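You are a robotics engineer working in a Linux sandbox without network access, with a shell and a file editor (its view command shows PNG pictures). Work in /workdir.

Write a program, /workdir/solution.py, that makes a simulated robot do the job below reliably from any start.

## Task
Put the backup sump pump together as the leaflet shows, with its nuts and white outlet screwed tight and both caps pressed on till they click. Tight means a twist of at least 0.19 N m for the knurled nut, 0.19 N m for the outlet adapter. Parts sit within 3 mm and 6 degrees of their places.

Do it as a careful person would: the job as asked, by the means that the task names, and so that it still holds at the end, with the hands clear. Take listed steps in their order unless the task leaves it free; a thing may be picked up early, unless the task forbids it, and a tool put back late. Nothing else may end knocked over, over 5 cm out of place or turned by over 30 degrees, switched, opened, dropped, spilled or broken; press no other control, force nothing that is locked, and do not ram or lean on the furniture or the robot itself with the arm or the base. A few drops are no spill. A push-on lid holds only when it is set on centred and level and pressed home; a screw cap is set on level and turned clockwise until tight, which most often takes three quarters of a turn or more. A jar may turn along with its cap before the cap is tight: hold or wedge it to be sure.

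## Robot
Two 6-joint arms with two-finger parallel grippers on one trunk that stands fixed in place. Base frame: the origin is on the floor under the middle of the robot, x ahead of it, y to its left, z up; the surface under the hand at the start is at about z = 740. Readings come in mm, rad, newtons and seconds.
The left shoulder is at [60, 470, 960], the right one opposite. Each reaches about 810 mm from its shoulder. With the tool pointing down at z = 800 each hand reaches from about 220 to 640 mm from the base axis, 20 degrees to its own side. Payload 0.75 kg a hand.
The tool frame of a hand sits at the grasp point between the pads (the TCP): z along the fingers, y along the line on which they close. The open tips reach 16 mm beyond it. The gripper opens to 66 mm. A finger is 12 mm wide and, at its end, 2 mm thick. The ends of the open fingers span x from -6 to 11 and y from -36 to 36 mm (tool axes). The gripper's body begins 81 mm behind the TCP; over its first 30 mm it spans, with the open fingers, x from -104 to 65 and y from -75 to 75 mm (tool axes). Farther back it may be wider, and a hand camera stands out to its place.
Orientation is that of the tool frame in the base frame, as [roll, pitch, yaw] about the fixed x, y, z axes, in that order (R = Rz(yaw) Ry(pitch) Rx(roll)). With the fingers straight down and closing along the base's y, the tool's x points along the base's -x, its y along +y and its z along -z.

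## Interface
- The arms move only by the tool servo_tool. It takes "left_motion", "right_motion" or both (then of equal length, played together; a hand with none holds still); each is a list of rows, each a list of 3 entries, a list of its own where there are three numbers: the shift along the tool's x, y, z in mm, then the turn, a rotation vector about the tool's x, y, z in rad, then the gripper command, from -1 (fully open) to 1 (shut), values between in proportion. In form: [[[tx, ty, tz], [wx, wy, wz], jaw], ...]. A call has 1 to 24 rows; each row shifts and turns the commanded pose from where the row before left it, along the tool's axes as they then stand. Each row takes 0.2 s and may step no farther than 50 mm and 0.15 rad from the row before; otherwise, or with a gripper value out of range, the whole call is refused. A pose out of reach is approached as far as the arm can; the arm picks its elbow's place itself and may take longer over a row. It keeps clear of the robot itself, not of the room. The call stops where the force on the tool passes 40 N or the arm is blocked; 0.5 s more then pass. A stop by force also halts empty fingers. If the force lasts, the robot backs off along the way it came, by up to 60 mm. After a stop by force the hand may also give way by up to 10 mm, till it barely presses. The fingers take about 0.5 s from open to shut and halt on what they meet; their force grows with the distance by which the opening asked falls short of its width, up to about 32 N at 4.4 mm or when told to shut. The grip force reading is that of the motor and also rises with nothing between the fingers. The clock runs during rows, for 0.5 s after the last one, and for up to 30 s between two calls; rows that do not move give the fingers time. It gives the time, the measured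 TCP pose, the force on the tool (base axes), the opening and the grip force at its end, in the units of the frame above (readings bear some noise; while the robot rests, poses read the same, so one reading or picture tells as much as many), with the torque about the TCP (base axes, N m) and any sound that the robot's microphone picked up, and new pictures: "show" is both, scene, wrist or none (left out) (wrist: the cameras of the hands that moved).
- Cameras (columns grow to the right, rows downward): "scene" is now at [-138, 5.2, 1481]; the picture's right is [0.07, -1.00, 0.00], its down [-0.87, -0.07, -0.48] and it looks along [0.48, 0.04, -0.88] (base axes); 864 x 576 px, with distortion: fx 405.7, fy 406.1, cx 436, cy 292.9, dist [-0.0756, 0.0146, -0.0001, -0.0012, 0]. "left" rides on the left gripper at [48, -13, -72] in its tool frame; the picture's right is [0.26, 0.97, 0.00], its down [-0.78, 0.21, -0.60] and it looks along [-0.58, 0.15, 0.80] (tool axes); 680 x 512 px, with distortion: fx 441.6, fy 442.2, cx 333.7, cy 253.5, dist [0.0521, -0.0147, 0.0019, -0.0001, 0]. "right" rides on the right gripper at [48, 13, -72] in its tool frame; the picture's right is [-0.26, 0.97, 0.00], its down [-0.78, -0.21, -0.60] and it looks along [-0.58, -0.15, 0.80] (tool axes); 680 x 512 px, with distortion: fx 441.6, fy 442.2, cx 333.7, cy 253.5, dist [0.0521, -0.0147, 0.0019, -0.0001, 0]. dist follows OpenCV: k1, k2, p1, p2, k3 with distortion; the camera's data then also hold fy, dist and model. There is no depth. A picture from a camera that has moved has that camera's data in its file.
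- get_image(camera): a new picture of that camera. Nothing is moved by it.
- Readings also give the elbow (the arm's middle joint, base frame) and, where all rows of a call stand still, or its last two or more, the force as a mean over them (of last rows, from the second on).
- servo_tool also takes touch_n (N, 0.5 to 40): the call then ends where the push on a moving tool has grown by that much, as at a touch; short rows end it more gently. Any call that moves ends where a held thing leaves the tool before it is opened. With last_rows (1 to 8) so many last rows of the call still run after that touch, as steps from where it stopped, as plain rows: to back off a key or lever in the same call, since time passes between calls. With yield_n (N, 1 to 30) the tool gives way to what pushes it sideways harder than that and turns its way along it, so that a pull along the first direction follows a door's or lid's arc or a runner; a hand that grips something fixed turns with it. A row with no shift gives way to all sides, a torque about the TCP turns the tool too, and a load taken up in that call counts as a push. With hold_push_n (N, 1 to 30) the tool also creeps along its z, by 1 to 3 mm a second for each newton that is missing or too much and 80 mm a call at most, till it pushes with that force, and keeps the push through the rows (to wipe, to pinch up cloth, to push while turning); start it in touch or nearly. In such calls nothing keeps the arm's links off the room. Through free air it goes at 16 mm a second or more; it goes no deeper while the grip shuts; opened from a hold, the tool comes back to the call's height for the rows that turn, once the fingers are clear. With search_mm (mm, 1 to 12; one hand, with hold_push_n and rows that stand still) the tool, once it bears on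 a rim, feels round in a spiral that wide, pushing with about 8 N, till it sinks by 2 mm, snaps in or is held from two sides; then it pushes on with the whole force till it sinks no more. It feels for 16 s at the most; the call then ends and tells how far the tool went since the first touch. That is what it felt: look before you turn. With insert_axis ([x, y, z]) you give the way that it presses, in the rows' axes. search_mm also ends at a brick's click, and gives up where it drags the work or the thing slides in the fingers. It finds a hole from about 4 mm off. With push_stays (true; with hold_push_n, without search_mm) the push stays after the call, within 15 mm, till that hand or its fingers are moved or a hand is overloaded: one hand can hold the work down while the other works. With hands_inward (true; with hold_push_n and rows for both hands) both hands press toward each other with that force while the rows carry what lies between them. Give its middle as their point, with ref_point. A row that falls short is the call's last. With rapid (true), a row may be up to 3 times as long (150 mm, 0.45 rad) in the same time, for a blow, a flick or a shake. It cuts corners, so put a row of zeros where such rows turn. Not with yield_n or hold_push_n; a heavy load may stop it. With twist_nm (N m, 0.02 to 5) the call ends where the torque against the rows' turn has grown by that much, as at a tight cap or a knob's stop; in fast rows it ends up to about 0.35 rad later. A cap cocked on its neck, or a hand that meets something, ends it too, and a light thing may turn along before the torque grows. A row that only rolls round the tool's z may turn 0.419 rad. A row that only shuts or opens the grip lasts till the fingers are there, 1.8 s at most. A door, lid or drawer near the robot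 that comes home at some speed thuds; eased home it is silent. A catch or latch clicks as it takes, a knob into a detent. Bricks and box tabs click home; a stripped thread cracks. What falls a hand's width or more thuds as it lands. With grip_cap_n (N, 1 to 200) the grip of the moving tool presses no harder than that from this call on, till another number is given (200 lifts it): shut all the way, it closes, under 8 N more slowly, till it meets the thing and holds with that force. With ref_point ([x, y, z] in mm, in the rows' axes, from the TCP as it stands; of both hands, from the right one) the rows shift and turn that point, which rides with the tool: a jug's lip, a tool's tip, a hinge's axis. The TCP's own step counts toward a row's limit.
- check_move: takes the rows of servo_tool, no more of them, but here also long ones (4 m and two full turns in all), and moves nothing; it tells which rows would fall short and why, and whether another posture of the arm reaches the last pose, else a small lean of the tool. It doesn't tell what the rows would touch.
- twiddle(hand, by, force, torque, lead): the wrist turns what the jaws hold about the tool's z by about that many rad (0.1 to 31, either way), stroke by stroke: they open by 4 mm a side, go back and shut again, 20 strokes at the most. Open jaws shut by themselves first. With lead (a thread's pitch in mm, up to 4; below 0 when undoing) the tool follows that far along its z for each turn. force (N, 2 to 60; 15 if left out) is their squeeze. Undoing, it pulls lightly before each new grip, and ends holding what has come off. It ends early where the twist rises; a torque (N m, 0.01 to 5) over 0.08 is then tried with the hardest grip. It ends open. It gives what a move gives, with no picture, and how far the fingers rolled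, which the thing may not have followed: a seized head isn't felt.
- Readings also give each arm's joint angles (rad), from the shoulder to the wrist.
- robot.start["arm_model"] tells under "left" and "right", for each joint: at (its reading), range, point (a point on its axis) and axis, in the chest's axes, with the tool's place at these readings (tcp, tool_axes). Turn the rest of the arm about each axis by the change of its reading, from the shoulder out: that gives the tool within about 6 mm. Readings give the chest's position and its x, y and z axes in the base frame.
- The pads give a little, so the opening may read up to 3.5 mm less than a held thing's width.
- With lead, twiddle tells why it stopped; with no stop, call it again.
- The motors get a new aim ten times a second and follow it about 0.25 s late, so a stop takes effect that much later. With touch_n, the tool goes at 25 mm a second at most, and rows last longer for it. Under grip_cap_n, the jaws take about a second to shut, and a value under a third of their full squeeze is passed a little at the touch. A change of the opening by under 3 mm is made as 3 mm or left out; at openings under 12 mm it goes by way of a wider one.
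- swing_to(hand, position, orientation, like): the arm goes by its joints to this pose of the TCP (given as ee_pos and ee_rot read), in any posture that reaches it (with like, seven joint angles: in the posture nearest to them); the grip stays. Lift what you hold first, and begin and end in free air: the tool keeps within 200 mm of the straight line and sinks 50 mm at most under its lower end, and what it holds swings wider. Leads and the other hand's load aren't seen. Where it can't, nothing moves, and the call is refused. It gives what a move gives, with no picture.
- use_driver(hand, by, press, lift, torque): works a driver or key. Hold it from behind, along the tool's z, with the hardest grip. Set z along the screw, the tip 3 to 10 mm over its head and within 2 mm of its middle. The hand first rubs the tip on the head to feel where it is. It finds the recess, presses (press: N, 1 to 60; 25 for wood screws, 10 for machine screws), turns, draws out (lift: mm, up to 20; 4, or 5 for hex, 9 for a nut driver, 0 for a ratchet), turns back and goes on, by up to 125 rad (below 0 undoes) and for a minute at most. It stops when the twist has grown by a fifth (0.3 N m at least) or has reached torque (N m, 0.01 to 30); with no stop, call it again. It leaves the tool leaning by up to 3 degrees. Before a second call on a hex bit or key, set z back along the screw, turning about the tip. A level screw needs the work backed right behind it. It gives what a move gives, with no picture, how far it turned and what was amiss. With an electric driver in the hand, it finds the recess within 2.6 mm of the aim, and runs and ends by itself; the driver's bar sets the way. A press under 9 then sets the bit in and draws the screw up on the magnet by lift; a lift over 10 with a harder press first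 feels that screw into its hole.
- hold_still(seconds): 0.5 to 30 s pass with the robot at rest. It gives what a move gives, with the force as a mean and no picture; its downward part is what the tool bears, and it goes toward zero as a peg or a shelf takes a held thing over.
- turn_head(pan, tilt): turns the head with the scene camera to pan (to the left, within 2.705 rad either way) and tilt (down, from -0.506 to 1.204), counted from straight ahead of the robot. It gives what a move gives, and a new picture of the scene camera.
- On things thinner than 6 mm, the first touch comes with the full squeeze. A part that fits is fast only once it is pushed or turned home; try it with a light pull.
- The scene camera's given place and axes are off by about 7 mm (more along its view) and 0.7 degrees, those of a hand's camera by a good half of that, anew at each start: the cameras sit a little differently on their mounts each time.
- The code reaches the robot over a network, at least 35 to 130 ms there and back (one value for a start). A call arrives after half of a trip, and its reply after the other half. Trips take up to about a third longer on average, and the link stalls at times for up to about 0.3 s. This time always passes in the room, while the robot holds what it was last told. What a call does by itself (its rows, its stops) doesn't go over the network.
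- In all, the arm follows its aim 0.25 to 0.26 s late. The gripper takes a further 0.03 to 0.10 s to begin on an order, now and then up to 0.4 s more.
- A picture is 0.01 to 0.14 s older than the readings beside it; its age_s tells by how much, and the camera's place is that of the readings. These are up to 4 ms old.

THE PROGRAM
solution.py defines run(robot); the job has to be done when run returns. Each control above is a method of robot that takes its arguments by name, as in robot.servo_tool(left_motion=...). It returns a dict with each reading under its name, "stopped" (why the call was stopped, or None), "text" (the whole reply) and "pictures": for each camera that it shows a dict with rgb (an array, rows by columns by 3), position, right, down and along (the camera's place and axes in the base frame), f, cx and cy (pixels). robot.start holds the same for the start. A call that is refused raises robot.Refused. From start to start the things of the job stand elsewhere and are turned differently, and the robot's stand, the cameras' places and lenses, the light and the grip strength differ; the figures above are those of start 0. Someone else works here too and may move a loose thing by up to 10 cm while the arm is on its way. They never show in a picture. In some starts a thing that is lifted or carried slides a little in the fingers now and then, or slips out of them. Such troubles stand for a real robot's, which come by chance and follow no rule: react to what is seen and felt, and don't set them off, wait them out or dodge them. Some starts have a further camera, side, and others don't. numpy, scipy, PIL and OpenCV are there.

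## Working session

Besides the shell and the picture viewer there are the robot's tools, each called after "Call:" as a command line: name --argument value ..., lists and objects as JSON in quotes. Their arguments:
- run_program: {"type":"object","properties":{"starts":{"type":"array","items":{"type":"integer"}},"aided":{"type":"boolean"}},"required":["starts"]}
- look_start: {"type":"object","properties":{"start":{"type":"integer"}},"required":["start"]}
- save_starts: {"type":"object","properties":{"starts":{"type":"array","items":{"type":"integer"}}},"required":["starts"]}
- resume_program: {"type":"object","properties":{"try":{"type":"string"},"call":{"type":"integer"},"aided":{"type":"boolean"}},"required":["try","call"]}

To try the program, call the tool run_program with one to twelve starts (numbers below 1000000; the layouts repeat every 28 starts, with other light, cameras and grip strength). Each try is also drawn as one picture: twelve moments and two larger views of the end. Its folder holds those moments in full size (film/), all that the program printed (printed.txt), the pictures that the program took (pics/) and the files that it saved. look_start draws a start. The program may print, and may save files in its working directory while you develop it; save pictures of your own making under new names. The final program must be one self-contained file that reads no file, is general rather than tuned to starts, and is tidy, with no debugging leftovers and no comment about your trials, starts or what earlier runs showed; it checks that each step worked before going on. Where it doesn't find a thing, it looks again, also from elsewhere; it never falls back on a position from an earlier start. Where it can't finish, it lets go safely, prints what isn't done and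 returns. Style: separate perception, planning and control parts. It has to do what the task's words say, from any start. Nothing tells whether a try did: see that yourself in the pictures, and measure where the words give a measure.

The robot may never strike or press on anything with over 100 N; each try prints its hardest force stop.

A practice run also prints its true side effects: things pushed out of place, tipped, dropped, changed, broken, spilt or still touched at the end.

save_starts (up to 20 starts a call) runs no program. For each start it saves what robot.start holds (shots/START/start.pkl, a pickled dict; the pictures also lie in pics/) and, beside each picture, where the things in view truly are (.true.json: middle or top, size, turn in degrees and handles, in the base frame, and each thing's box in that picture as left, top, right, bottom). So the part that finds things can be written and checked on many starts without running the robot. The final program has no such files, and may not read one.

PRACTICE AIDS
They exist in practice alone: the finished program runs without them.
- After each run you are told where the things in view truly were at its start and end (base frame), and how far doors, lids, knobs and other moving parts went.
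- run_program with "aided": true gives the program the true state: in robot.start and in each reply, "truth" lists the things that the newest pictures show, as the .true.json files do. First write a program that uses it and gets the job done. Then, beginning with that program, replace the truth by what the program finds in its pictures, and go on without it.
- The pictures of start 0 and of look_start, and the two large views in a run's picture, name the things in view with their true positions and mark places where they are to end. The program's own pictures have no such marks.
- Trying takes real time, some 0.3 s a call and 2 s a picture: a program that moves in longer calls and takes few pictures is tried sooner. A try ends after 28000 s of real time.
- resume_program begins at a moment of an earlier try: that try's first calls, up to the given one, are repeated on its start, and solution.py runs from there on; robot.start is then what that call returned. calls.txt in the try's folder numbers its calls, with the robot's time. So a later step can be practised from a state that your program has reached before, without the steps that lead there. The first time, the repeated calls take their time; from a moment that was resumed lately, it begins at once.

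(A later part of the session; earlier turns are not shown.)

```bash
cd /workdir/dev; cat src/40_world*
```

```text
# ======================================================================================
# Perception: one estimate of the arms' errors and of where all things are
# ======================================================================================

class ArmModel:
    """How an arm's true pose differs from its readings."""
    OFFSETS, SAG, BASE, WOBBLE, MOUNT = (slice(6 * i, 6 * i + 6) for i in range(5))
    SPREADS = np.r_[np.radians([1.5, 1.5, 2, 3, 2.5, 2]), np.radians([0, 0.08, 0.12, 0.5, 0.5, 0]),
                    [3.0] * 3, [0.008] * 3, [0.8] * 3, [0.004] * 3, [0.25] * 3, [0.002] * 3]

    def __init__(self, hand, slot):
        self.hand, self.slot = hand, slot
        self.errors = np.zeros(len(self.SPREADS))
        self.mount = nominal_mount(hand)
        self.joints, self.width = None, OPEN
        self.bench_tone, self.window = None, None

    def base(self):
        return shift(SHOULDER[self.hand]) @ from_twist(self.errors[self.BASE])

    def bend(self, joints):
        return self.errors[self.OFFSETS] + self.errors[self.SAG] * gravity_torques(joints)

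    def frames(self, joints):
        frames = [self.base() @ frame for frame in link_frames(joints + self.bend(joints))]
        return frames[:6] + [frames[6] @ from_twist(self.errors[self.WOBBLE])]

    def tool(self, joints=None):
        return self.frames(self.joints if joints is None else joints)[6]

    def camera_on_tool(self):
        return self.mount @ from_twist(self.errors[self.MOUNT])

    def camera(self):
        return self.tool() @ self.camera_on_tool()

    def readings_for(self, tool):
        """Joint readings at which the tool truly has this pose, and how far the elbow is then bent."""
        true = joints_for(inverse(self.base()) @ tool @ inverse(from_twist(self.errors[self.WOBBLE])))
        joints = true - self.bend(true - self.errors[self.OFFSETS])
        return joints, np.minimum(true[..., 2], joints[..., 2]) - ELBOW_STRAIGHT

    def locate(self, size):
        """The tool's pose, and its twist in the base frame for each of the estimate's errors."""
        frames = self.frames(self.joints)
        axes = np.array([adjoint(frame)[:, 3 + axis] for frame, axis in zip(frames, JOINT_AXES)]).T
        jacobian = np.zeros((6, size))
        jacobian[:, self.slot] = np.hstack([axes, axes * gravity_torques(self.joints), adjoint(self.base()),
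                                            adjoint(frames[6]), np.zeros((6, 6))])
        return frames[6], jacobian

    def correct(self, change):
        self.errors += change[self.slot]


class Thing:
    """A part or a piece of furniture. Its pose is given in the frame of what carries it, if anything does.

    One that is upset may have fallen over. Its haunt is the seat it was last at, its decoys are places that only looked like it.
    """

    def __init__(self, name, slot):
        self.name, self.shape, self.slot = name, SHAPES[name], slot
        self.carrier, self.local = None, None
        self.rests = [self.shape.resting(tilt) for tilt in np.radians([0, *FALLEN_TILTS.get(name, ())])]
        self.misses, self.fixed, self.upset, self.haunt, self.decoys = 0, False, False, None, []

    @property
    def known(self):
        return self.local is not None and (self.carrier is None or self.in_hand or self.carrier.known)

    @property
    def pose(self):
        if self.carrier is None:
            return self.local
        return (self.carrier.tool() if self.in_hand else self.carrier.pose) @ self.local

    @property
    def in_hand(self):
        return isinstance(self.carrier, ArmModel)

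    @property
    def place(self):
        return self.pose[:3, 3]

    @property
    def loose(self):
        return self.carrier is None and self.name not in ('housing', 'rack')

    @property
    def middle(self):
        return spot(self.pose, self.shape.height / 2 * UP)

    @property
    def fallen(self):
        return not self.in_hand and tilt_of(self.pose) > 1

    def looks(self):
        return self.shape.seen_at(tilt_of(self.pose))

    def at_rest(self, pose):
        """Of the poses in which the thing rests on the bench top, the one most like this."""
        rest = min(self.rests, key=lambda rest: abs(tilt_of(rest) - tilt_of(pose)))
        rest = turn(Z, bearing(pose[:3, Z if lies(rest) else X])) @ rest
        return shift((*(pose - rest)[:2, 3], TABLE)) @ rest

    def with_carriers(self):
        return [self] + (self.carrier.with_carriers() if isinstance(self.carrier, Thing) else [])

    def locate(self, size):
        base, jacobian = self.carrier.locate(size) if self.carrier else (np.eye(4), np.zeros((6, size)))
        jacobian[:, self.slot] += adjoint(base @ self.local)
        return base @ self.local, jacobian

    def correct(self, change):
        if self.local is not None:
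            self.local = self.local @ from_twist(change[self.slot])


def spread_of(across, up, tilt, yaw):
    """Covariance of a pose whose errors are given along and about the level and the upright axes."""
    return np.diag(np.square([across, across, up, tilt, tilt, yaw]))


def turned(covariance, pose):
    """A covariance given in the axes that hold a pose, in the pose's own axes."""
    axes = np.kron(np.eye(2), pose[:3, :3])
    return axes.T @ covariance @ axes


def matcher(thing):
    return match_edges if thing.name in PLAIN and not lies(thing.pose) else match_colours


# How far a part may be off, along and about the tool's axes: when it has been gripped or has slid, has met something, or neither.
SLIDING, YIELDING, CREEPING = np.array([(2.0, 0.5, 2.0, 0.02, 0.05, 0.02), (0.6, 0.02, 0.6, 0.0005, 0.04, 0.0005),
                                        (0.3, 0.04, 0.3, 0.0012, 0.01, 0.0012)])


class World:
    """A Kalman filter over the arms' errors and the things' poses, fed by the edges in the pictures."""

    def __init__(self, names):
        count = len(ArmModel.SPREADS)
        self.arms = {hand: ArmModel(hand, slice(i * count, (i + 1) * count)) for i, hand in enumerate(SIDE)}
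        self.things = [Thing(name, slice(2 * count + 6 * i, 2 * count + 6 * i + 6)) for i, name in enumerate(names)]
        self.covariance = np.diag(np.r_[ArmModel.SPREADS, ArmModel.SPREADS, np.ones(6 * len(names))] ** 2)
        self.size = len(self.covariance)

    def __getitem__(self, name):
        return next(thing for thing in self.things if thing.name == name)

    def known(self, but=()):
        return [thing for thing in self.things if thing.known and thing not in but]

    def put(self, thing, pose, covariance, carrier=None):
        """Start a thing's estimate anew at a pose in the base frame, with a covariance in the base frame's axes."""
        base = np.eye(4) if carrier is None else carrier.locate(self.size)[0]
        thing.carrier, thing.local, thing.misses = carrier, inverse(base) @ pose, 0
        self.covariance[thing.slot], self.covariance[:, thing.slot] = 0, 0
        self.loosen(thing, covariance)

    def loosen(self, thing, covariance):
        self.covariance[thing.slot, thing.slot] += turned(covariance, thing.pose)

    def pin(self, thing, height):
        """Take it as known that a thing which is estimated to sit this high over its seat is in fact on it."""
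        link = self.covariance[thing.slot.start + Z].copy()
        gain = link / (link[thing.slot.start + Z] + 0.15 ** 2)
        self.correct(-height * gain)
        self.covariance -= np.outer(gain, link)

    def correct(self, change):
        for member in [*self.arms.values(), *self.things]:
            member.correct(change)

    def let_slide(self, thing, spreads=CREEPING):
        """Allow for a held thing's sliding and swivelling between the pads, along and about the tool's axes."""
        motion = adjoint(inverse(thing.local) @ PADS) * spreads
        self.covariance[thing.slot, thing.slot] += motion @ motion.T

    def spin(self, thing, rotation):
        """Take a thing as turned in its own frame."""
        axes = np.eye(self.size)
        axes[thing.slot, thing.slot] = adjoint(inverse(rotation))
        thing.local, self.covariance = thing.local @ rotation, axes @ self.covariance @ axes.T

    def lose(self, thing):
        thing.carrier = thing.local = None

    def moved(self, hand, joints, width):
        """Take new readings. The part of the error that no model explains changes with the distance gone."""
        arm = self.arms[hand]
        gone = 0 if arm.joints is None else norm((joints - arm.joints) * (1, 1, 1, 0.7, 0.7, 0.4))
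        arm.joints, arm.width = joints, width
        if gone > 0.003:
            keep = 0.96 * np.exp(-gone / 0.7)
            index = np.arange(self.size)[arm.slot][arm.WOBBLE]
            arm.errors[arm.WOBBLE] *= keep
            self.covariance[index] *= keep
            self.covariance[:, index] *= keep
            self.covariance[index, index] += (1 - keep ** 2) * arm.SPREADS[arm.WOBBLE] ** 2

    def seen_from(self, hand, thing):
        """A thing's pose in a camera's frame, and that pose's twist for each of the estimate's errors."""
        arm = self.arms[hand]
        tool, motion = arm.locate(self.size)
        camera = tool @ arm.camera_on_tool()
        motion[:, arm.slot][:, arm.MOUNT] = adjoint(camera)
        pose, jacobian = thing.locate(self.size)
        return inverse(camera) @ pose, adjoint(inverse(pose)) @ (jacobian - motion)

    def scene(self, hand, but=()):
        to_camera = inverse(self.arms[hand].camera())
        return [(thing.shape, to_camera @ thing.pose) for thing in self.known(but)]

    def absorb(self, hand, thing, fit):
        total = np.zeros(self.size)
        for _ in range(3):
            pose, jacobian = self.seen_from(hand, thing)
            link = self.covariance @ jacobian.T
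            gain = link @ np.linalg.inv(np.eye(6) + fit.information @ jacobian @ link)
            change = gain @ (fit.information @ (to_twist(inverse(pose) @ fit.pose) + jacobian @ total) + fit.pull) - total
            total += change
            self.correct(change)
        self.covariance -= gain @ fit.information @ link.T
        self.covariance = (self.covariance + self.covariance.T) / 2

    def develop(self, hand, picture):
        """Mask the hands in a picture and take the bench top's colour from it."""
        arm, other = self.arms[hand], self.arms[OTHER[hand]]
        picture.hide_fingers(arm.camera_on_tool(), arm.width)
        if norm(other.tool()[:3, 3] - arm.tool()[:3, 3]) < 250:
            spheres = hand_spheres(other.hand, other.width)
            picture.hide_balls(carry(inverse(arm.camera()) @ other.tool(), spheres[:, :3]), spheres[:, 3])
        pixels = picture.grid(8).reshape(-1, 2)
        rays, tone = picture.rays(pixels), picture.at(picture.tone, pixels)
        x, y, _ = self.on_plane(hand, rays, TABLE).T
        bare = picture.at(picture.free, pixels) & (cast_scene(self.scene(hand), rays)[1] < 0)
        bare &= (x > 240) & (x < 850) & (y > -460) & (y < 680) & (tone[:, 1] - tone[:, 2] > 0.15) & (tone[:, 0] > 3.9)
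        if arm.bench_tone is not None:
            bare &= norm((tone - arm.bench_tone)[:, 1:]) < 0.12
        if bare.mean() > 0.04:
            tone = tone[bare][::3]
            support = (norm((tone[:, None] - tone[::4]) * (0.2, 1, 1)) < 0.05).sum(1)
            arm.bench_tone = np.median(tone[norm((tone - tone[support.argmax()]) * (0.2, 1, 1)) < 0.07], 0)
        picture.bench = np.median(tone, 0) if arm.bench_tone is None else arm.bench_tone
        return picture

    def on_plane(self, hand, rays, height):
        camera = self.arms[hand].camera()
        rays = rays @ camera[:3, :3].T
        return camera[:3, 3] + rays * (height - camera[2, 3]) / np.minimum(rays[:, 2:], -1e-3)

    def shown_area(self, hand, picture, thing):
        """Roughly how many pixels of a thing the picture should show."""
        hull = carry(inverse(self.arms[hand].camera()) @ thing.pose, thing.shape.hull)
        pixels = picture.project(hull)
        shown = (hull[:, 2] > 20) & picture.at(picture.free, pixels)
        return cv2.contourArea(cv2.convexHull(pixels[shown].astype(np.float32))) * shown.mean() if shown.any() else 0.0

    def measure(self, hand, picture, thing, reach=None):
        """Fit a thing to a picture, searching as far as it may be off; None if too little of it shows."""
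        pose, jacobian = self.seen_from(hand, thing)
        prior = jacobian @ self.covariance @ jacobian.T + spread_of(0.05, 0.05, 1e-3, 1e-3)
        shape, others, match = thing.looks(), self.scene(hand, [thing]), matcher(thing)
        doubt = reach / 3.5 if reach else twist_for_offset(picture, shape, pose, prior, np.zeros(2))[1]
        cover = match(picture, shape, pose, others, min(3.5 * doubt, 90) if doubt > 1.5 else 0)
        if cover.area < max(60, doubt ** 2):
            return None
        start = twist_for_offset(picture, shape, pose, prior, cover.offset)[0]
        fit = fit_edges(picture, shape, pose, prior, others, start, 3 + 1.5 * doubt)
        return fit and (fit, match(picture, shape, fit.pose, others))

    def try_turns(self, hand, picture, thing, measured):
        """A thing that fits in part only may have been turned, and shifted with it. Take up a pose that fits clearly better."""
        before, trials = self.state(), []
        for size in (3.0, 11.0):
            for angle in np.radians([0, -6, 6, -13, 13, -21, 21, -30, 30]):
                self.spin(thing, turn(Z, angle))
                self.loosen(thing, spread_of(size, 0, 0, 0.05 * bool(angle)))
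                trial = self.measure(hand, picture, thing)
                quality = trial[0].quality * min(1, trial[0].count / measured[0].count + 0.15) if trial else 0
                trials.append((quality, self.state(), trial))
                self.restore(before)
            quality, state, trial = max(trials, key=lambda trial: trial[0])
            note('  TURNS', size, measured[0].quality, trials[0][0], quality)
            if quality > max(0.6 if measured[0].quality < 0.3 else 0.7, measured[0].quality + 0.15, trials[0][0] + 0.12):
                self.restore(state)
                return trial
            if quality > 0.6:
                break
        return measured

    def track(self, hand, picture, thing, edges=0.52, both=0.87):
        """Refine the estimate by a thing in a picture. True if it is there, False if not, None if it can't be told.

        Its edges have to agree by so much, and its edges and colours together by so much.
        """
        measured = self.measure(hand, picture, thing)
        if measured is None:
            return None
        if thing.name == 'housing' and measured[0].quality < (0.64 if measured[0].count > 280 else 0.45 * (measured[0].count > 150)):
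            measured = self.try_turns(hand, picture, thing, measured)
        fit, cover = measured
        note('       ', thing.name, 'q%.2f c%.2f s%.0f n%d sh%.2f' % (fit.quality, cover.score, fit.surprise, fit.count, cover.share))
        if fit.quality < edges or fit.quality + 0.5 * min(cover.score, 0.7) < both or fit.surprise > 30:
            return False if cover.share > 0.6 and fit.count > 15 else None
        self.absorb(hand, thing, fit)
        return True

    def state(self):
        return (self.covariance.copy(), [arm.errors.copy() for arm in self.arms.values()],
                [thing.local for thing in self.things])

    def restore(self, state):
        self.covariance = state[0].copy()
        for arm, errors in zip(self.arms.values(), state[1]):
            arm.errors = errors.copy()
        for thing, local in zip(self.things, state[2]):
            thing.local = local

    def slid_poses(self, hand, picture, thing):
        """The poses between the pads in which a held thing best agrees with a picture's colours."""
        to_camera, others = inverse(self.arms[hand].camera()) @ thing.carrier.tool(), self.scene(hand, [thing])
        swivels = PADS @ turn(Y, np.radians(np.arange(-32, 33, 4))) @ inverse(PADS) @ thing.local
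        poses = [shift((x, 0, 0)) @ swivel @ lift(z) for swivel in swivels for x in (-4, 0, 4) for z in (-14, -7, 0, 6)]
        match, shape = matcher(thing), thing.looks()
        covers = [match(picture, shape, to_camera @ pose, others) for pose in poses]
        return [poses[index] for index in np.argsort([-cover.score * min(1, cover.area / 300) for cover in covers])[:4]]

    def regain(self, hand, picture, thing):
        """Look farther round for a thing that may have been pushed or may have slid, and then make do with a fair fit."""
        before, loose = self.state(), thing.carrier is not None or thing.name == 'ring'

        def widen():
            if thing.in_hand:
                self.let_slide(thing, SLIDING)
                yield
                for pose in self.slid_poses(hand, picture, thing):
                    thing.local = pose
                    self.let_slide(thing, SLIDING)
                    yield
            for size in () if thing.in_hand else (3.0, 9.0):
                self.loosen(thing, spread_of(size, size * loose, 0.025 * size * loose, 0.015 * size))
                yield

        def fits_fairly():
            if not thing.in_hand:
                return self.track(hand, picture, thing, 0.42, 0.75)
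            if self.track(hand, picture, thing, 0.42, 0.6):
                return True
            self.let_slide(thing, SLIDING)
            return self.track(hand, picture, thing, 0.5, 0.65)

        for _ in widen():
            if self.track(hand, picture, thing, 0.66, 0.8 if thing.in_hand else 0.87):
                break
            self.restore(before)
        else:
            if not fits_fairly():
                return False
        thing.misses = 0
        return True

    def observe(self, hand, picture, wanted=None, most=7):
        """Refine the estimate by the wanted things and the largest others in a picture. Returns those that were seen.

        If many then disagree, the thing that was fitted first may have misled, and is tried last instead.
        """
        areas = {thing: self.shown_area(hand, picture, thing) * (0.1 if thing.name in PLAIN else 1) for thing in self.known()}
        order = sorted((thing for thing in areas if areas[thing] > 5), key=areas.get, reverse=True)
        order = [thing for rank, thing in enumerate(order) if wanted is None or rank < most or thing in wanted]
        before, tries = self.state(), []
        for _ in range(3):
            self.restore(before)
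            verdicts = {thing: self.track(hand, picture, thing) for thing in order}
            seen, missed = ([thing for thing in order if verdicts[thing] is value] for value in (True, False))
            tries.append((len(seen) - len(missed), self.state(), seen, missed))
            if not seen or len(missed) < max(2, len(seen) / 2):
                break
            order.append(order.pop(order.index(seen[0])))
        _, state, seen, missed = max(tries, key=lambda attempt: attempt[0])
        self.restore(state)
        seen = {carrier for thing in seen for carrier in thing.with_carriers()}
        for thing in seen.union(missed):
            thing.misses = 0 if thing in seen else thing.misses + 1
        return seen
```

```bash
cd /workdir/dev; sed -n 1,330p src/50_plan*
```

```text
# ======================================================================================
# Planning: holds, free space and paths
# ======================================================================================

JOINT_LOW = np.array([-2.9, -1.6, 0.0, -2.8, 0.18, -2.9])
JOINT_HIGH = np.array([2.9, 1.29, 2.9, 2.8, 2.1, 2.9])
LOWEST_SHOULDER, LEAST_BEND = 1.2, 0.28
EASY_TORQUE, LIFTING_TORQUE = 11.5, 12.7
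DECK = (178.0, 885.0)
LEANS = np.radians([0, 10, 19, 27, 34, 41, 48, 54, -15, -30, -45])
SPINS = turn(Z, np.arange(24) * np.pi / 12)


@dataclass
class Grip:
    """The fingers meet a part this high, this far from their tips and this far from its axis.

    A part that is to be handed over may be taken at one of the lower heights. To be turned over, it is taken at the
    shallow height and depth, which leave room for the fingertips whichever way it rests.
    """
    width: float
    height: float
    depth: float
    offset: float = 0.0
    play: float = 20.0
    lower: tuple = ()
    shallow: tuple = ()
    widest: float = 0.0
    mass: float = 0.0

    @property
    def opening(self):
        return min(self.width + self.play, OPEN)

    def fits(self, width):
        """Whether fingers that have shut to this width hold the part."""
        return self.width - 5 < width < max(self.width, self.widest) + 3

    def holds(self, leans=LEANS, spins=SPINS, height=None, depth=None, tilt=0.0):
        """Tool poses in the part's frame, for each lean and side and for each spin about the part's axis."""
        pinch = shift((depth or self.depth) * UP - PAD_TIP)
        sides = (self.offset, -self.offset) if self.offset else (0,)
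        return np.array([spins @ shift((0, y, height or self.height)) @ turn(X, -np.sign(y) * tilt) @ pointing(0, lean) @ pinch
                         for lean in leans for y in sides])


GRIPS = {
    'housing': Grip(35, 35, 9, offset=58.5, play=18),
    'shaft': Grip(8, 68, 7, play=18, lower=(28,), shallow=(28, 3.5)),
    'impeller': Grip(24, 40, 10, shallow=(36, 5)),
    'ring': Grip(7.3, 4, 3.5, offset=49.3, play=16),
    'motor': Grip(56, 45, 13, mass=0.72),
    'nut': Grip(24.4, 11.5, 5.5, shallow=(9.5, 3.5)),
    'poppet': Grip(11.8, 33, 5.5, shallow=(25, 3.5)),
    'adapter': Grip(43, 37, 9, shallow=(15, 6), widest=51.6),
    'riser': Grip(33.4, 62, 13, lower=(22,), shallow=(45, 8)),
    'rod': Grip(8, 118, 11, lower=(52, 76), shallow=(76, 3.5)),
    'bumper': Grip(22, 9, 5.5, shallow=(8, 3.5)),
    'float': Grip(48, 33, 11, shallow=(28, 7)),
    'cap': Grip(49.4, 10.5, 6.5, shallow=(9.5, 4)),
    'stop': Grip(20.8, 10.5, 6.5, shallow=(9.5, 3.5)),
}


def part_spheres(shape, pose):
    """Small spheres on the rims of a part's solids."""
    points = [(x, y, z) + radius * direction for x, y, _, radius, low, high in shape.solids
              for z in np.linspace(low, high, 2 + int((high - low) / 25))
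              for direction in heading(np.linspace(0, 2 * np.pi, 4 + int(radius / 3), endpoint=False))]
    return np.c_[carry(pose, np.array(points)), np.zeros(len(points))]


def footprint(shape, pose):
    """Discs (x, y, top, radius) that cover a body as seen from above."""
    top = carry(pose, shape.hull)[:, Z].max()
    return [(*spot(pose, (x, y, z))[:2], top if lies(pose) else pose[2, 3] + high, radius)
            for x, y, _, radius, low, high in shape.solids
            for z in np.linspace(low, high, 1 + lies(pose) * int(2 + (high - low) / 25))]


def padded(spheres):
    """Radii of a hand's spheres, with an allowance that grows away from the fingertips."""
    return spheres[:, 3] + 0.035 * norm(spheres[:, :3] - FINGERTIP * UP)


class Space:
    """What a hand has to keep clear of: bodies (shape, pose), and the other hand if that is named."""

    def __init__(self, world, bench, but=(), extra=(), other=None):
        self.world, self.bench, self.other = world, bench, other
        self.bodies = [(thing.shape, thing.pose) for thing in world.known(but) if not thing.in_hand] + list(extra)

    def distance(self, points, limit=70.0):
        """Signed distance of points from all things, the bench top, the tall furniture and the robot's deck."""
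        x, _, z = points.T
        nearest = np.minimum(z - TABLE + 3, corner_distance(x - DECK[0], z - DECK[1]))
        nearest = np.minimum(nearest, self.bench.at(self.bench.room, points))
        for shape, pose in self.bodies:
            hull = carry(pose, shape.hull)
            near = np.flatnonzero(((points > hull.min(0) - limit) & (points < hull.max(0) + limit)).all(1))
            nearest[near] = np.minimum(nearest[near], shape.distance(carry(inverse(pose), points[near])))
        if self.other:
            arm = self.world.arms[self.other]
            spheres, local = hand_spheres(self.other, arm.width), carry(inverse(arm.tool()), points)
            near = np.flatnonzero(norm(local) < 300)
            nearest[near] = np.minimum(nearest[near], (cdist(local[near], spheres[:, :3]) - padded(spheres)).min(1))
        return nearest

    def clearance(self, tools, spheres):
        """The least gap of the spheres at each tool pose."""
        centres = carry(tools, spheres[:, :3])
        return (self.distance(centres.reshape(-1, 3)).reshape(centres.shape[:-1]) - padded(spheres)).min(-1)

    def posture_cost(self, hand, tools):
        """How awkward the arm is at each tool pose: much so if it would fall a little short, infinitely if far."""
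        joints, bend = self.world.arms[hand].readings_for(tools)
        shoulder, forearm, wrist, roll = (joints[..., i] for i in (1, 3, 4, 5))
        cost = (6 * np.maximum(0, 0.6 - bend) + 50 * np.maximum(0, shoulder - 1.12) + 0.5 * forearm ** 2 + 0.12 * roll ** 2
                + 2 * np.maximum(0, 0.8 - wrist) + 15 * np.maximum(0, 0.42 - wrist) + 1.2 * tilt_of(tools @ turn(Y, np.pi))
                + 12 * (shoulder > LOWEST_SHOULDER))
        reached = (bend > LEAST_BEND) & ((joints > JOINT_LOW) & (joints < JOINT_HIGH)).all(-1)
        return np.where(reached, cost, np.inf)

    def cost(self, hand, tools, width, rise, mass=0.0):
        """Cost of being at each tool pose, and that much above it, with the fingers this wide; infinite if it can't be."""
        cost = np.maximum(self.posture_cost(hand, tools), self.posture_cost(hand, lift(rise) @ tools))
        if mass:
            cost += 2.5 * np.maximum(0, shoulder_torque(self.world.arms[hand].readings_for(tools)[0], mass) - EASY_TORQUE)
        reached = np.isfinite(cost)
        cost[reached] += gap_cost(self.clearance(tools[reached], hand_spheres(hand, width)))
        before_lens = np.c_[carry(nominal_mount(hand), np.outer((0, 12, 24), UP)), np.zeros(3)]
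        cost[reached] += 0.5 * np.clip(10 - self.clearance(tools[reached], before_lens), 0, 15)
        return cost

    def taking_cost(self, hand, tools, grip):
        """Cost of coming to each tool pose along the fingers' line, and of lifting a part from there."""
        cost = self.cost(hand, tools, grip.opening, 40, grip.mass)
        leaning = np.isfinite(cost) & (tools[..., 2, 2] > -0.85)
        for back in (40, 80):
            cost[leaning] += gap_cost(self.clearance(tools[leaning] @ lift(-back), hand_spheres(hand, grip.opening))) / 2
        return cost


def gap_cost(gap):
    return np.where(gap > 0.5, 0.35 * np.maximum(0, 7 - gap), 20 - 5 * gap) + np.where(gap > -2, 0, np.inf)


def cheapest(cost):
    return np.unravel_index(np.argmin(cost), np.shape(cost))


def between(start, end, step, angle=0.1):
    """Poses along the straight way from one pose to another, without the first."""
    offset, twist = end[:3, 3] - start[:3, 3], to_twist(inverse(start) @ end)
    count = int(max(norm(offset) / step, norm(twist[3:]) / angle)) + 1
    return np.array([shift(offset * k) @ start @ from_twist(np.r_[0, 0, 0, twist[3:] * k])
                     for k in np.arange(1, count + 1) / count])


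def within_reach(arm, tool):
    """A tool pose, drawn towards the shoulder as far as the arm needs."""
    inward = heading(bearing(SHOULDER[arm.hand] - spot(tool, (0, 0, -HAND_LENGTH))))
    options = shift(np.outer(np.arange(0, 200, 2.0), inward)) @ tool
    joints, bend = arm.readings_for(options)
    return options[np.argmax((bend > 0.6 * LEAST_BEND) & (joints[:, 1] < LOWEST_SHOULDER + 0.012))]


def plan_path(space, arm, goal, spheres):
    """Joint readings along a way to a tool pose: direct if that is clear, else up, over and down."""
    start, best = arm.tool(), (-np.inf, None)
    for height in (0, 800, 830, 870, 910, 950, 1000, 1060):
        up, over = (within_reach(arm, lift(max(0.0, height - tool[2, 3])) @ tool) for tool in (start, goal))
        rising, sinking = (arm.readings_for(between(a, b, 25))[0] for a, b in ((start, up), (over, goal)))
        first, last = rising[-1], arm.readings_for(over)[0]
        count = int(np.abs((last - first) * (1.6, 1.6, 1.2, 1, 1, 0.8)).max() / 0.05) + 1
        joints = np.vstack([rising, np.linspace(first, last, count + 1)[1:], sinking])
        joints[:, 4] = np.minimum(joints[:, 4], JOINT_HIGH[4] + 0.04)
        tools = arm.tool(joints)
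        from_ends = np.minimum(norm(tools[:, :3, 3] - start[:3, 3]), norm(tools[:, :3, 3] - goal[:3, 3]))
        gaps = space.clearance(np.array([start, *tools]), spheres)
        wanted = np.minimum(min(gaps[0], gaps[-1]) - 2 + 0.12 * from_ends, 28)
        spare = (gaps[1:] - wanted).min()
        best = max(best, (spare, joints), key=lambda option: option[0])
        if spare >= 0:
            break
    return best[1]


FIRST_VIEWS = (((470, 300), 350, -0.1, 1.3), ((640, 220), 430, 0.2, 0.5), ((600, -50), 450, 0.3, -0.3),
               ((330, -50), 420, 0.0, 0.6), ((340, 170), 400, -0.25, -0.7))


def viewing(hand, targets, distance, lean, spin):
    """Tool poses from which the hand's camera has these points in view, above the gap between the fingers."""
    sight = spot(nominal_mount(hand), unit(np.array([0, -0.25, 1])) * distance)
    return shift(targets) @ pointing(bearing(targets - SHOULDER[hand]), lean) @ turn(Z, spin * SIDE[hand]) @ shift(-sight)


def close_view(space, thing, hands, chance):
    """The hand and the tool pose for a close look at a part, one of the good ones by chance; None if no hand gets near it."""
    options = []
    for hand in hands:
        ways = list(itertools.product((180, 220, 270), (-0.3, 0.1, 0.4, 0.7), (-0.7, 0.0, 0.7, 1.3)))
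        tools = np.array([viewing(hand, thing.middle, *way) for way in ways])
        eyes = (tools @ nominal_mount(hand))[:, :3, 3]
        sight = space.distance(np.linspace(thing.middle + 25 * UP, eyes, 12).reshape(-1, 3)).reshape(12, -1).min(0)
        cost = space.posture_cost(hand, tools) + 0.04 * np.array(ways)[:, 0] + 0.3 * np.maximum(0, 22 - sight)
        cost += chance.uniform(0, 3, len(cost))
        cost[space.clearance(tools, hand_spheres(hand, OPEN)) < 20] = np.inf
        options += [(cost.min(), hand, tools[cost.argmin()])] if np.isfinite(cost.min()) else []
    return min(options, key=lambda option: option[0], default=[None] * 3)[1:]


def best_view(space, hand, window, interest):
    """The tool pose whose picture, masked like the window, shows most of what is of interest; and how much."""
    points, weights = space.bench.points[::4, ::4].reshape(-1, 3), interest[::4, ::4].ravel()
    points, weights = (values[weights > 0.02 * weights.max()] for values in (points, weights))
    targets = space.bench.points[8::14, 8::14].reshape(-1, 3)
    ways = itertools.product((300, 400), (-0.3, 0.1, 0.5), (-0.7, 0.3, 1.3))
    tools = np.concatenate([viewing(hand, targets, *way) for way in ways])
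    tools = tools[space.posture_cost(hand, tools) < 3]
    tools = tools[space.clearance(tools, hand_spheres(hand, OPEN)) > 25]
    gains = np.array([well_shown(window, carry(to_camera, points)) @ weights for to_camera in inverse(tools @ nominal_mount(hand))])
    return gains.max(), tools[gains.argmax()]


# ======================================================================================
# Planning: how each part gets to its seat
# ======================================================================================

RESTAGING, HANDING_OVER = 5.0, 7.0
STROKE_STEP = np.radians(5)
MEETING_PLACE = np.array([370.0, 0.0, 990.0])


@dataclass
class Seat:
    """A part's place in the frame of the part that takes it, with heights above that place.

    At the entry the two parts first meet, and at the release the fingers let go. A part with a pitch is then screwed
    down, and one that clicks is pressed on. One that lies farther to the side than the slack has missed its seat.
    """
    name: str
    base: str
    place: tuple
    entry: float
    release: float = 0.0
    pitch: float = 0.0
    clicks: bool = False
    slack: float = 2.5


SEATS = [
    Seat('shaft', 'housing', (0, 0, 6), 18), Seat('impeller', 'shaft', (0, 0, 18), 58),
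    Seat('ring', 'housing', (0, 0, 46), 4, 4, slack=14), Seat('motor', 'housing', (0, 0, 52), 32),
    *[Seat('nut', 'housing', (x, y, 72), 12, 6, pitch=1.0) for x, y in STUDS],
    Seat('poppet', 'housing', (*OUTLET, 36), 18), Seat('adapter', 'housing', (*OUTLET, 50), 12, 7, pitch=2.2),
    Seat('riser', 'adapter', (0, 0, 25), 22), Seat('rod', 'housing', (*SOCKET, 8), 22),
    Seat('bumper', 'rod', (0, 0, 22), 113, 4), Seat('float', 'rod', (0, 0, 36), 99),
    Seat('cap', 'motor', (0, 0, 62), 11, 3, clicks=True), Seat('stop', 'rod', (0, 0, 125), 10, 2, clicks=True),
]


@dataclass
class Leg:
    """One carry of a part: the hand, its pose in the part's frame, and where to: 'goal', 'bench' or 'hand'."""
    cost: float
    hand: str = None
    hold: np.ndarray = None
    to: str = 'goal'
    site: np.ndarray = None


def blindness(hand, name, holds):
    """Cost of holds in which the camera misses the part's foot, or sees a dark part against the room rather than the bench."""
    cameras = holds @ nominal_mount(hand)
    _, y, z = np.moveaxis(inverse(cameras)[..., :3, 3], -1, 0)
    elevation, off_plumb = np.arctan2(-y, z), np.pi - tilt_of(cameras)
    poor, blind = (elevation < 0.3) | (elevation > 0.55), (elevation < 0.17) | (elevation > 0.7)
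    return (8 * np.clip(np.abs(elevation) - 0.42, 0, 0.3) + (name in IN_RACK) * (2 * poor + 14 * blind)
            + (name in ('bumper', 'cap')) * 14 * np.maximum(0, off_plumb - 1.04))


def delivery_costs(space, thing, goal, rise):
    """For each hand and each of a part's usual holds, the cost of bringing the part down to a goal."""
    grip = GRIPS[thing.name]
    holds = grip.holds()
    costs = np.array([space.cost(hand, goal @ holds, grip.width + 8, rise, grip.mass) + blindness(hand, thing.name, holds[:, :1])
                      for hand in SIDE])
    return np.broadcast_to(costs.min(-1, keepdims=True), costs.shape) if thing.shape.round else costs


def first_leg(holds, taking, to_go, sites, tables, last='goal', ends=()):
    """The first carry of the cheapest route, given for each hand and hold the costs of taking a part and of its last carry.

    On the way it may be set down at sites, which have such a table of costs each. The route may also stop at the
    first sites, the ends.
    """
    target = np.full(to_go.shape, -1)
    for _ in range(4 * bool(sites)):
        remaining = (tables + to_go).min((1, 2, 3), keepdims=True)
        remaining[:len(ends)] = 0
        onward = tables + remaining + RESTAGING
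        target, to_go = np.where(onward.min(0) < to_go, onward.argmin(0), target), np.minimum(onward.min(0), to_go)
    best = cheapest(taking + to_go)
    index = np.broadcast_to(target, taking.shape)[best]
    return Leg((taking + to_go)[best], list(SIDE)[best[0]], holds[best[1:]], *([last] if index < 0 else ['bench', sites[index]]))


def plan_leg(space, thing, to_go, spots=()):
    """The first carry of the cheapest route to a goal, by way of free spots on the bench if that is cheaper."""
    grip = GRIPS[thing.name]
    holds = grip.holds()

    def costs(site):
        return np.array([space.taking_cost(hand, site @ holds, grip) for hand in SIDE])

    taking = costs(thing.pose)
    if not len(spots) or (taking + to_go).min() <= to_go.min() + RESTAGING:
        return first_leg(holds, taking, to_go, [], None)
    tables = np.array([costs(site) for site in spots])
    if thing.shape.round:
        return first_leg(holds, taking, to_go, spots, tables.min(-1, keepdims=True))
    tables = np.array([np.roll(table, -k, -1) for table in tables for k in range(0, len(SPINS), 3)])
    return first_leg(holds, taking, to_go, [site @ spin for site in spots for spin in SPINS[::3]], tables)


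def plan_meeting(space, thing, giver, given, to_go):
```

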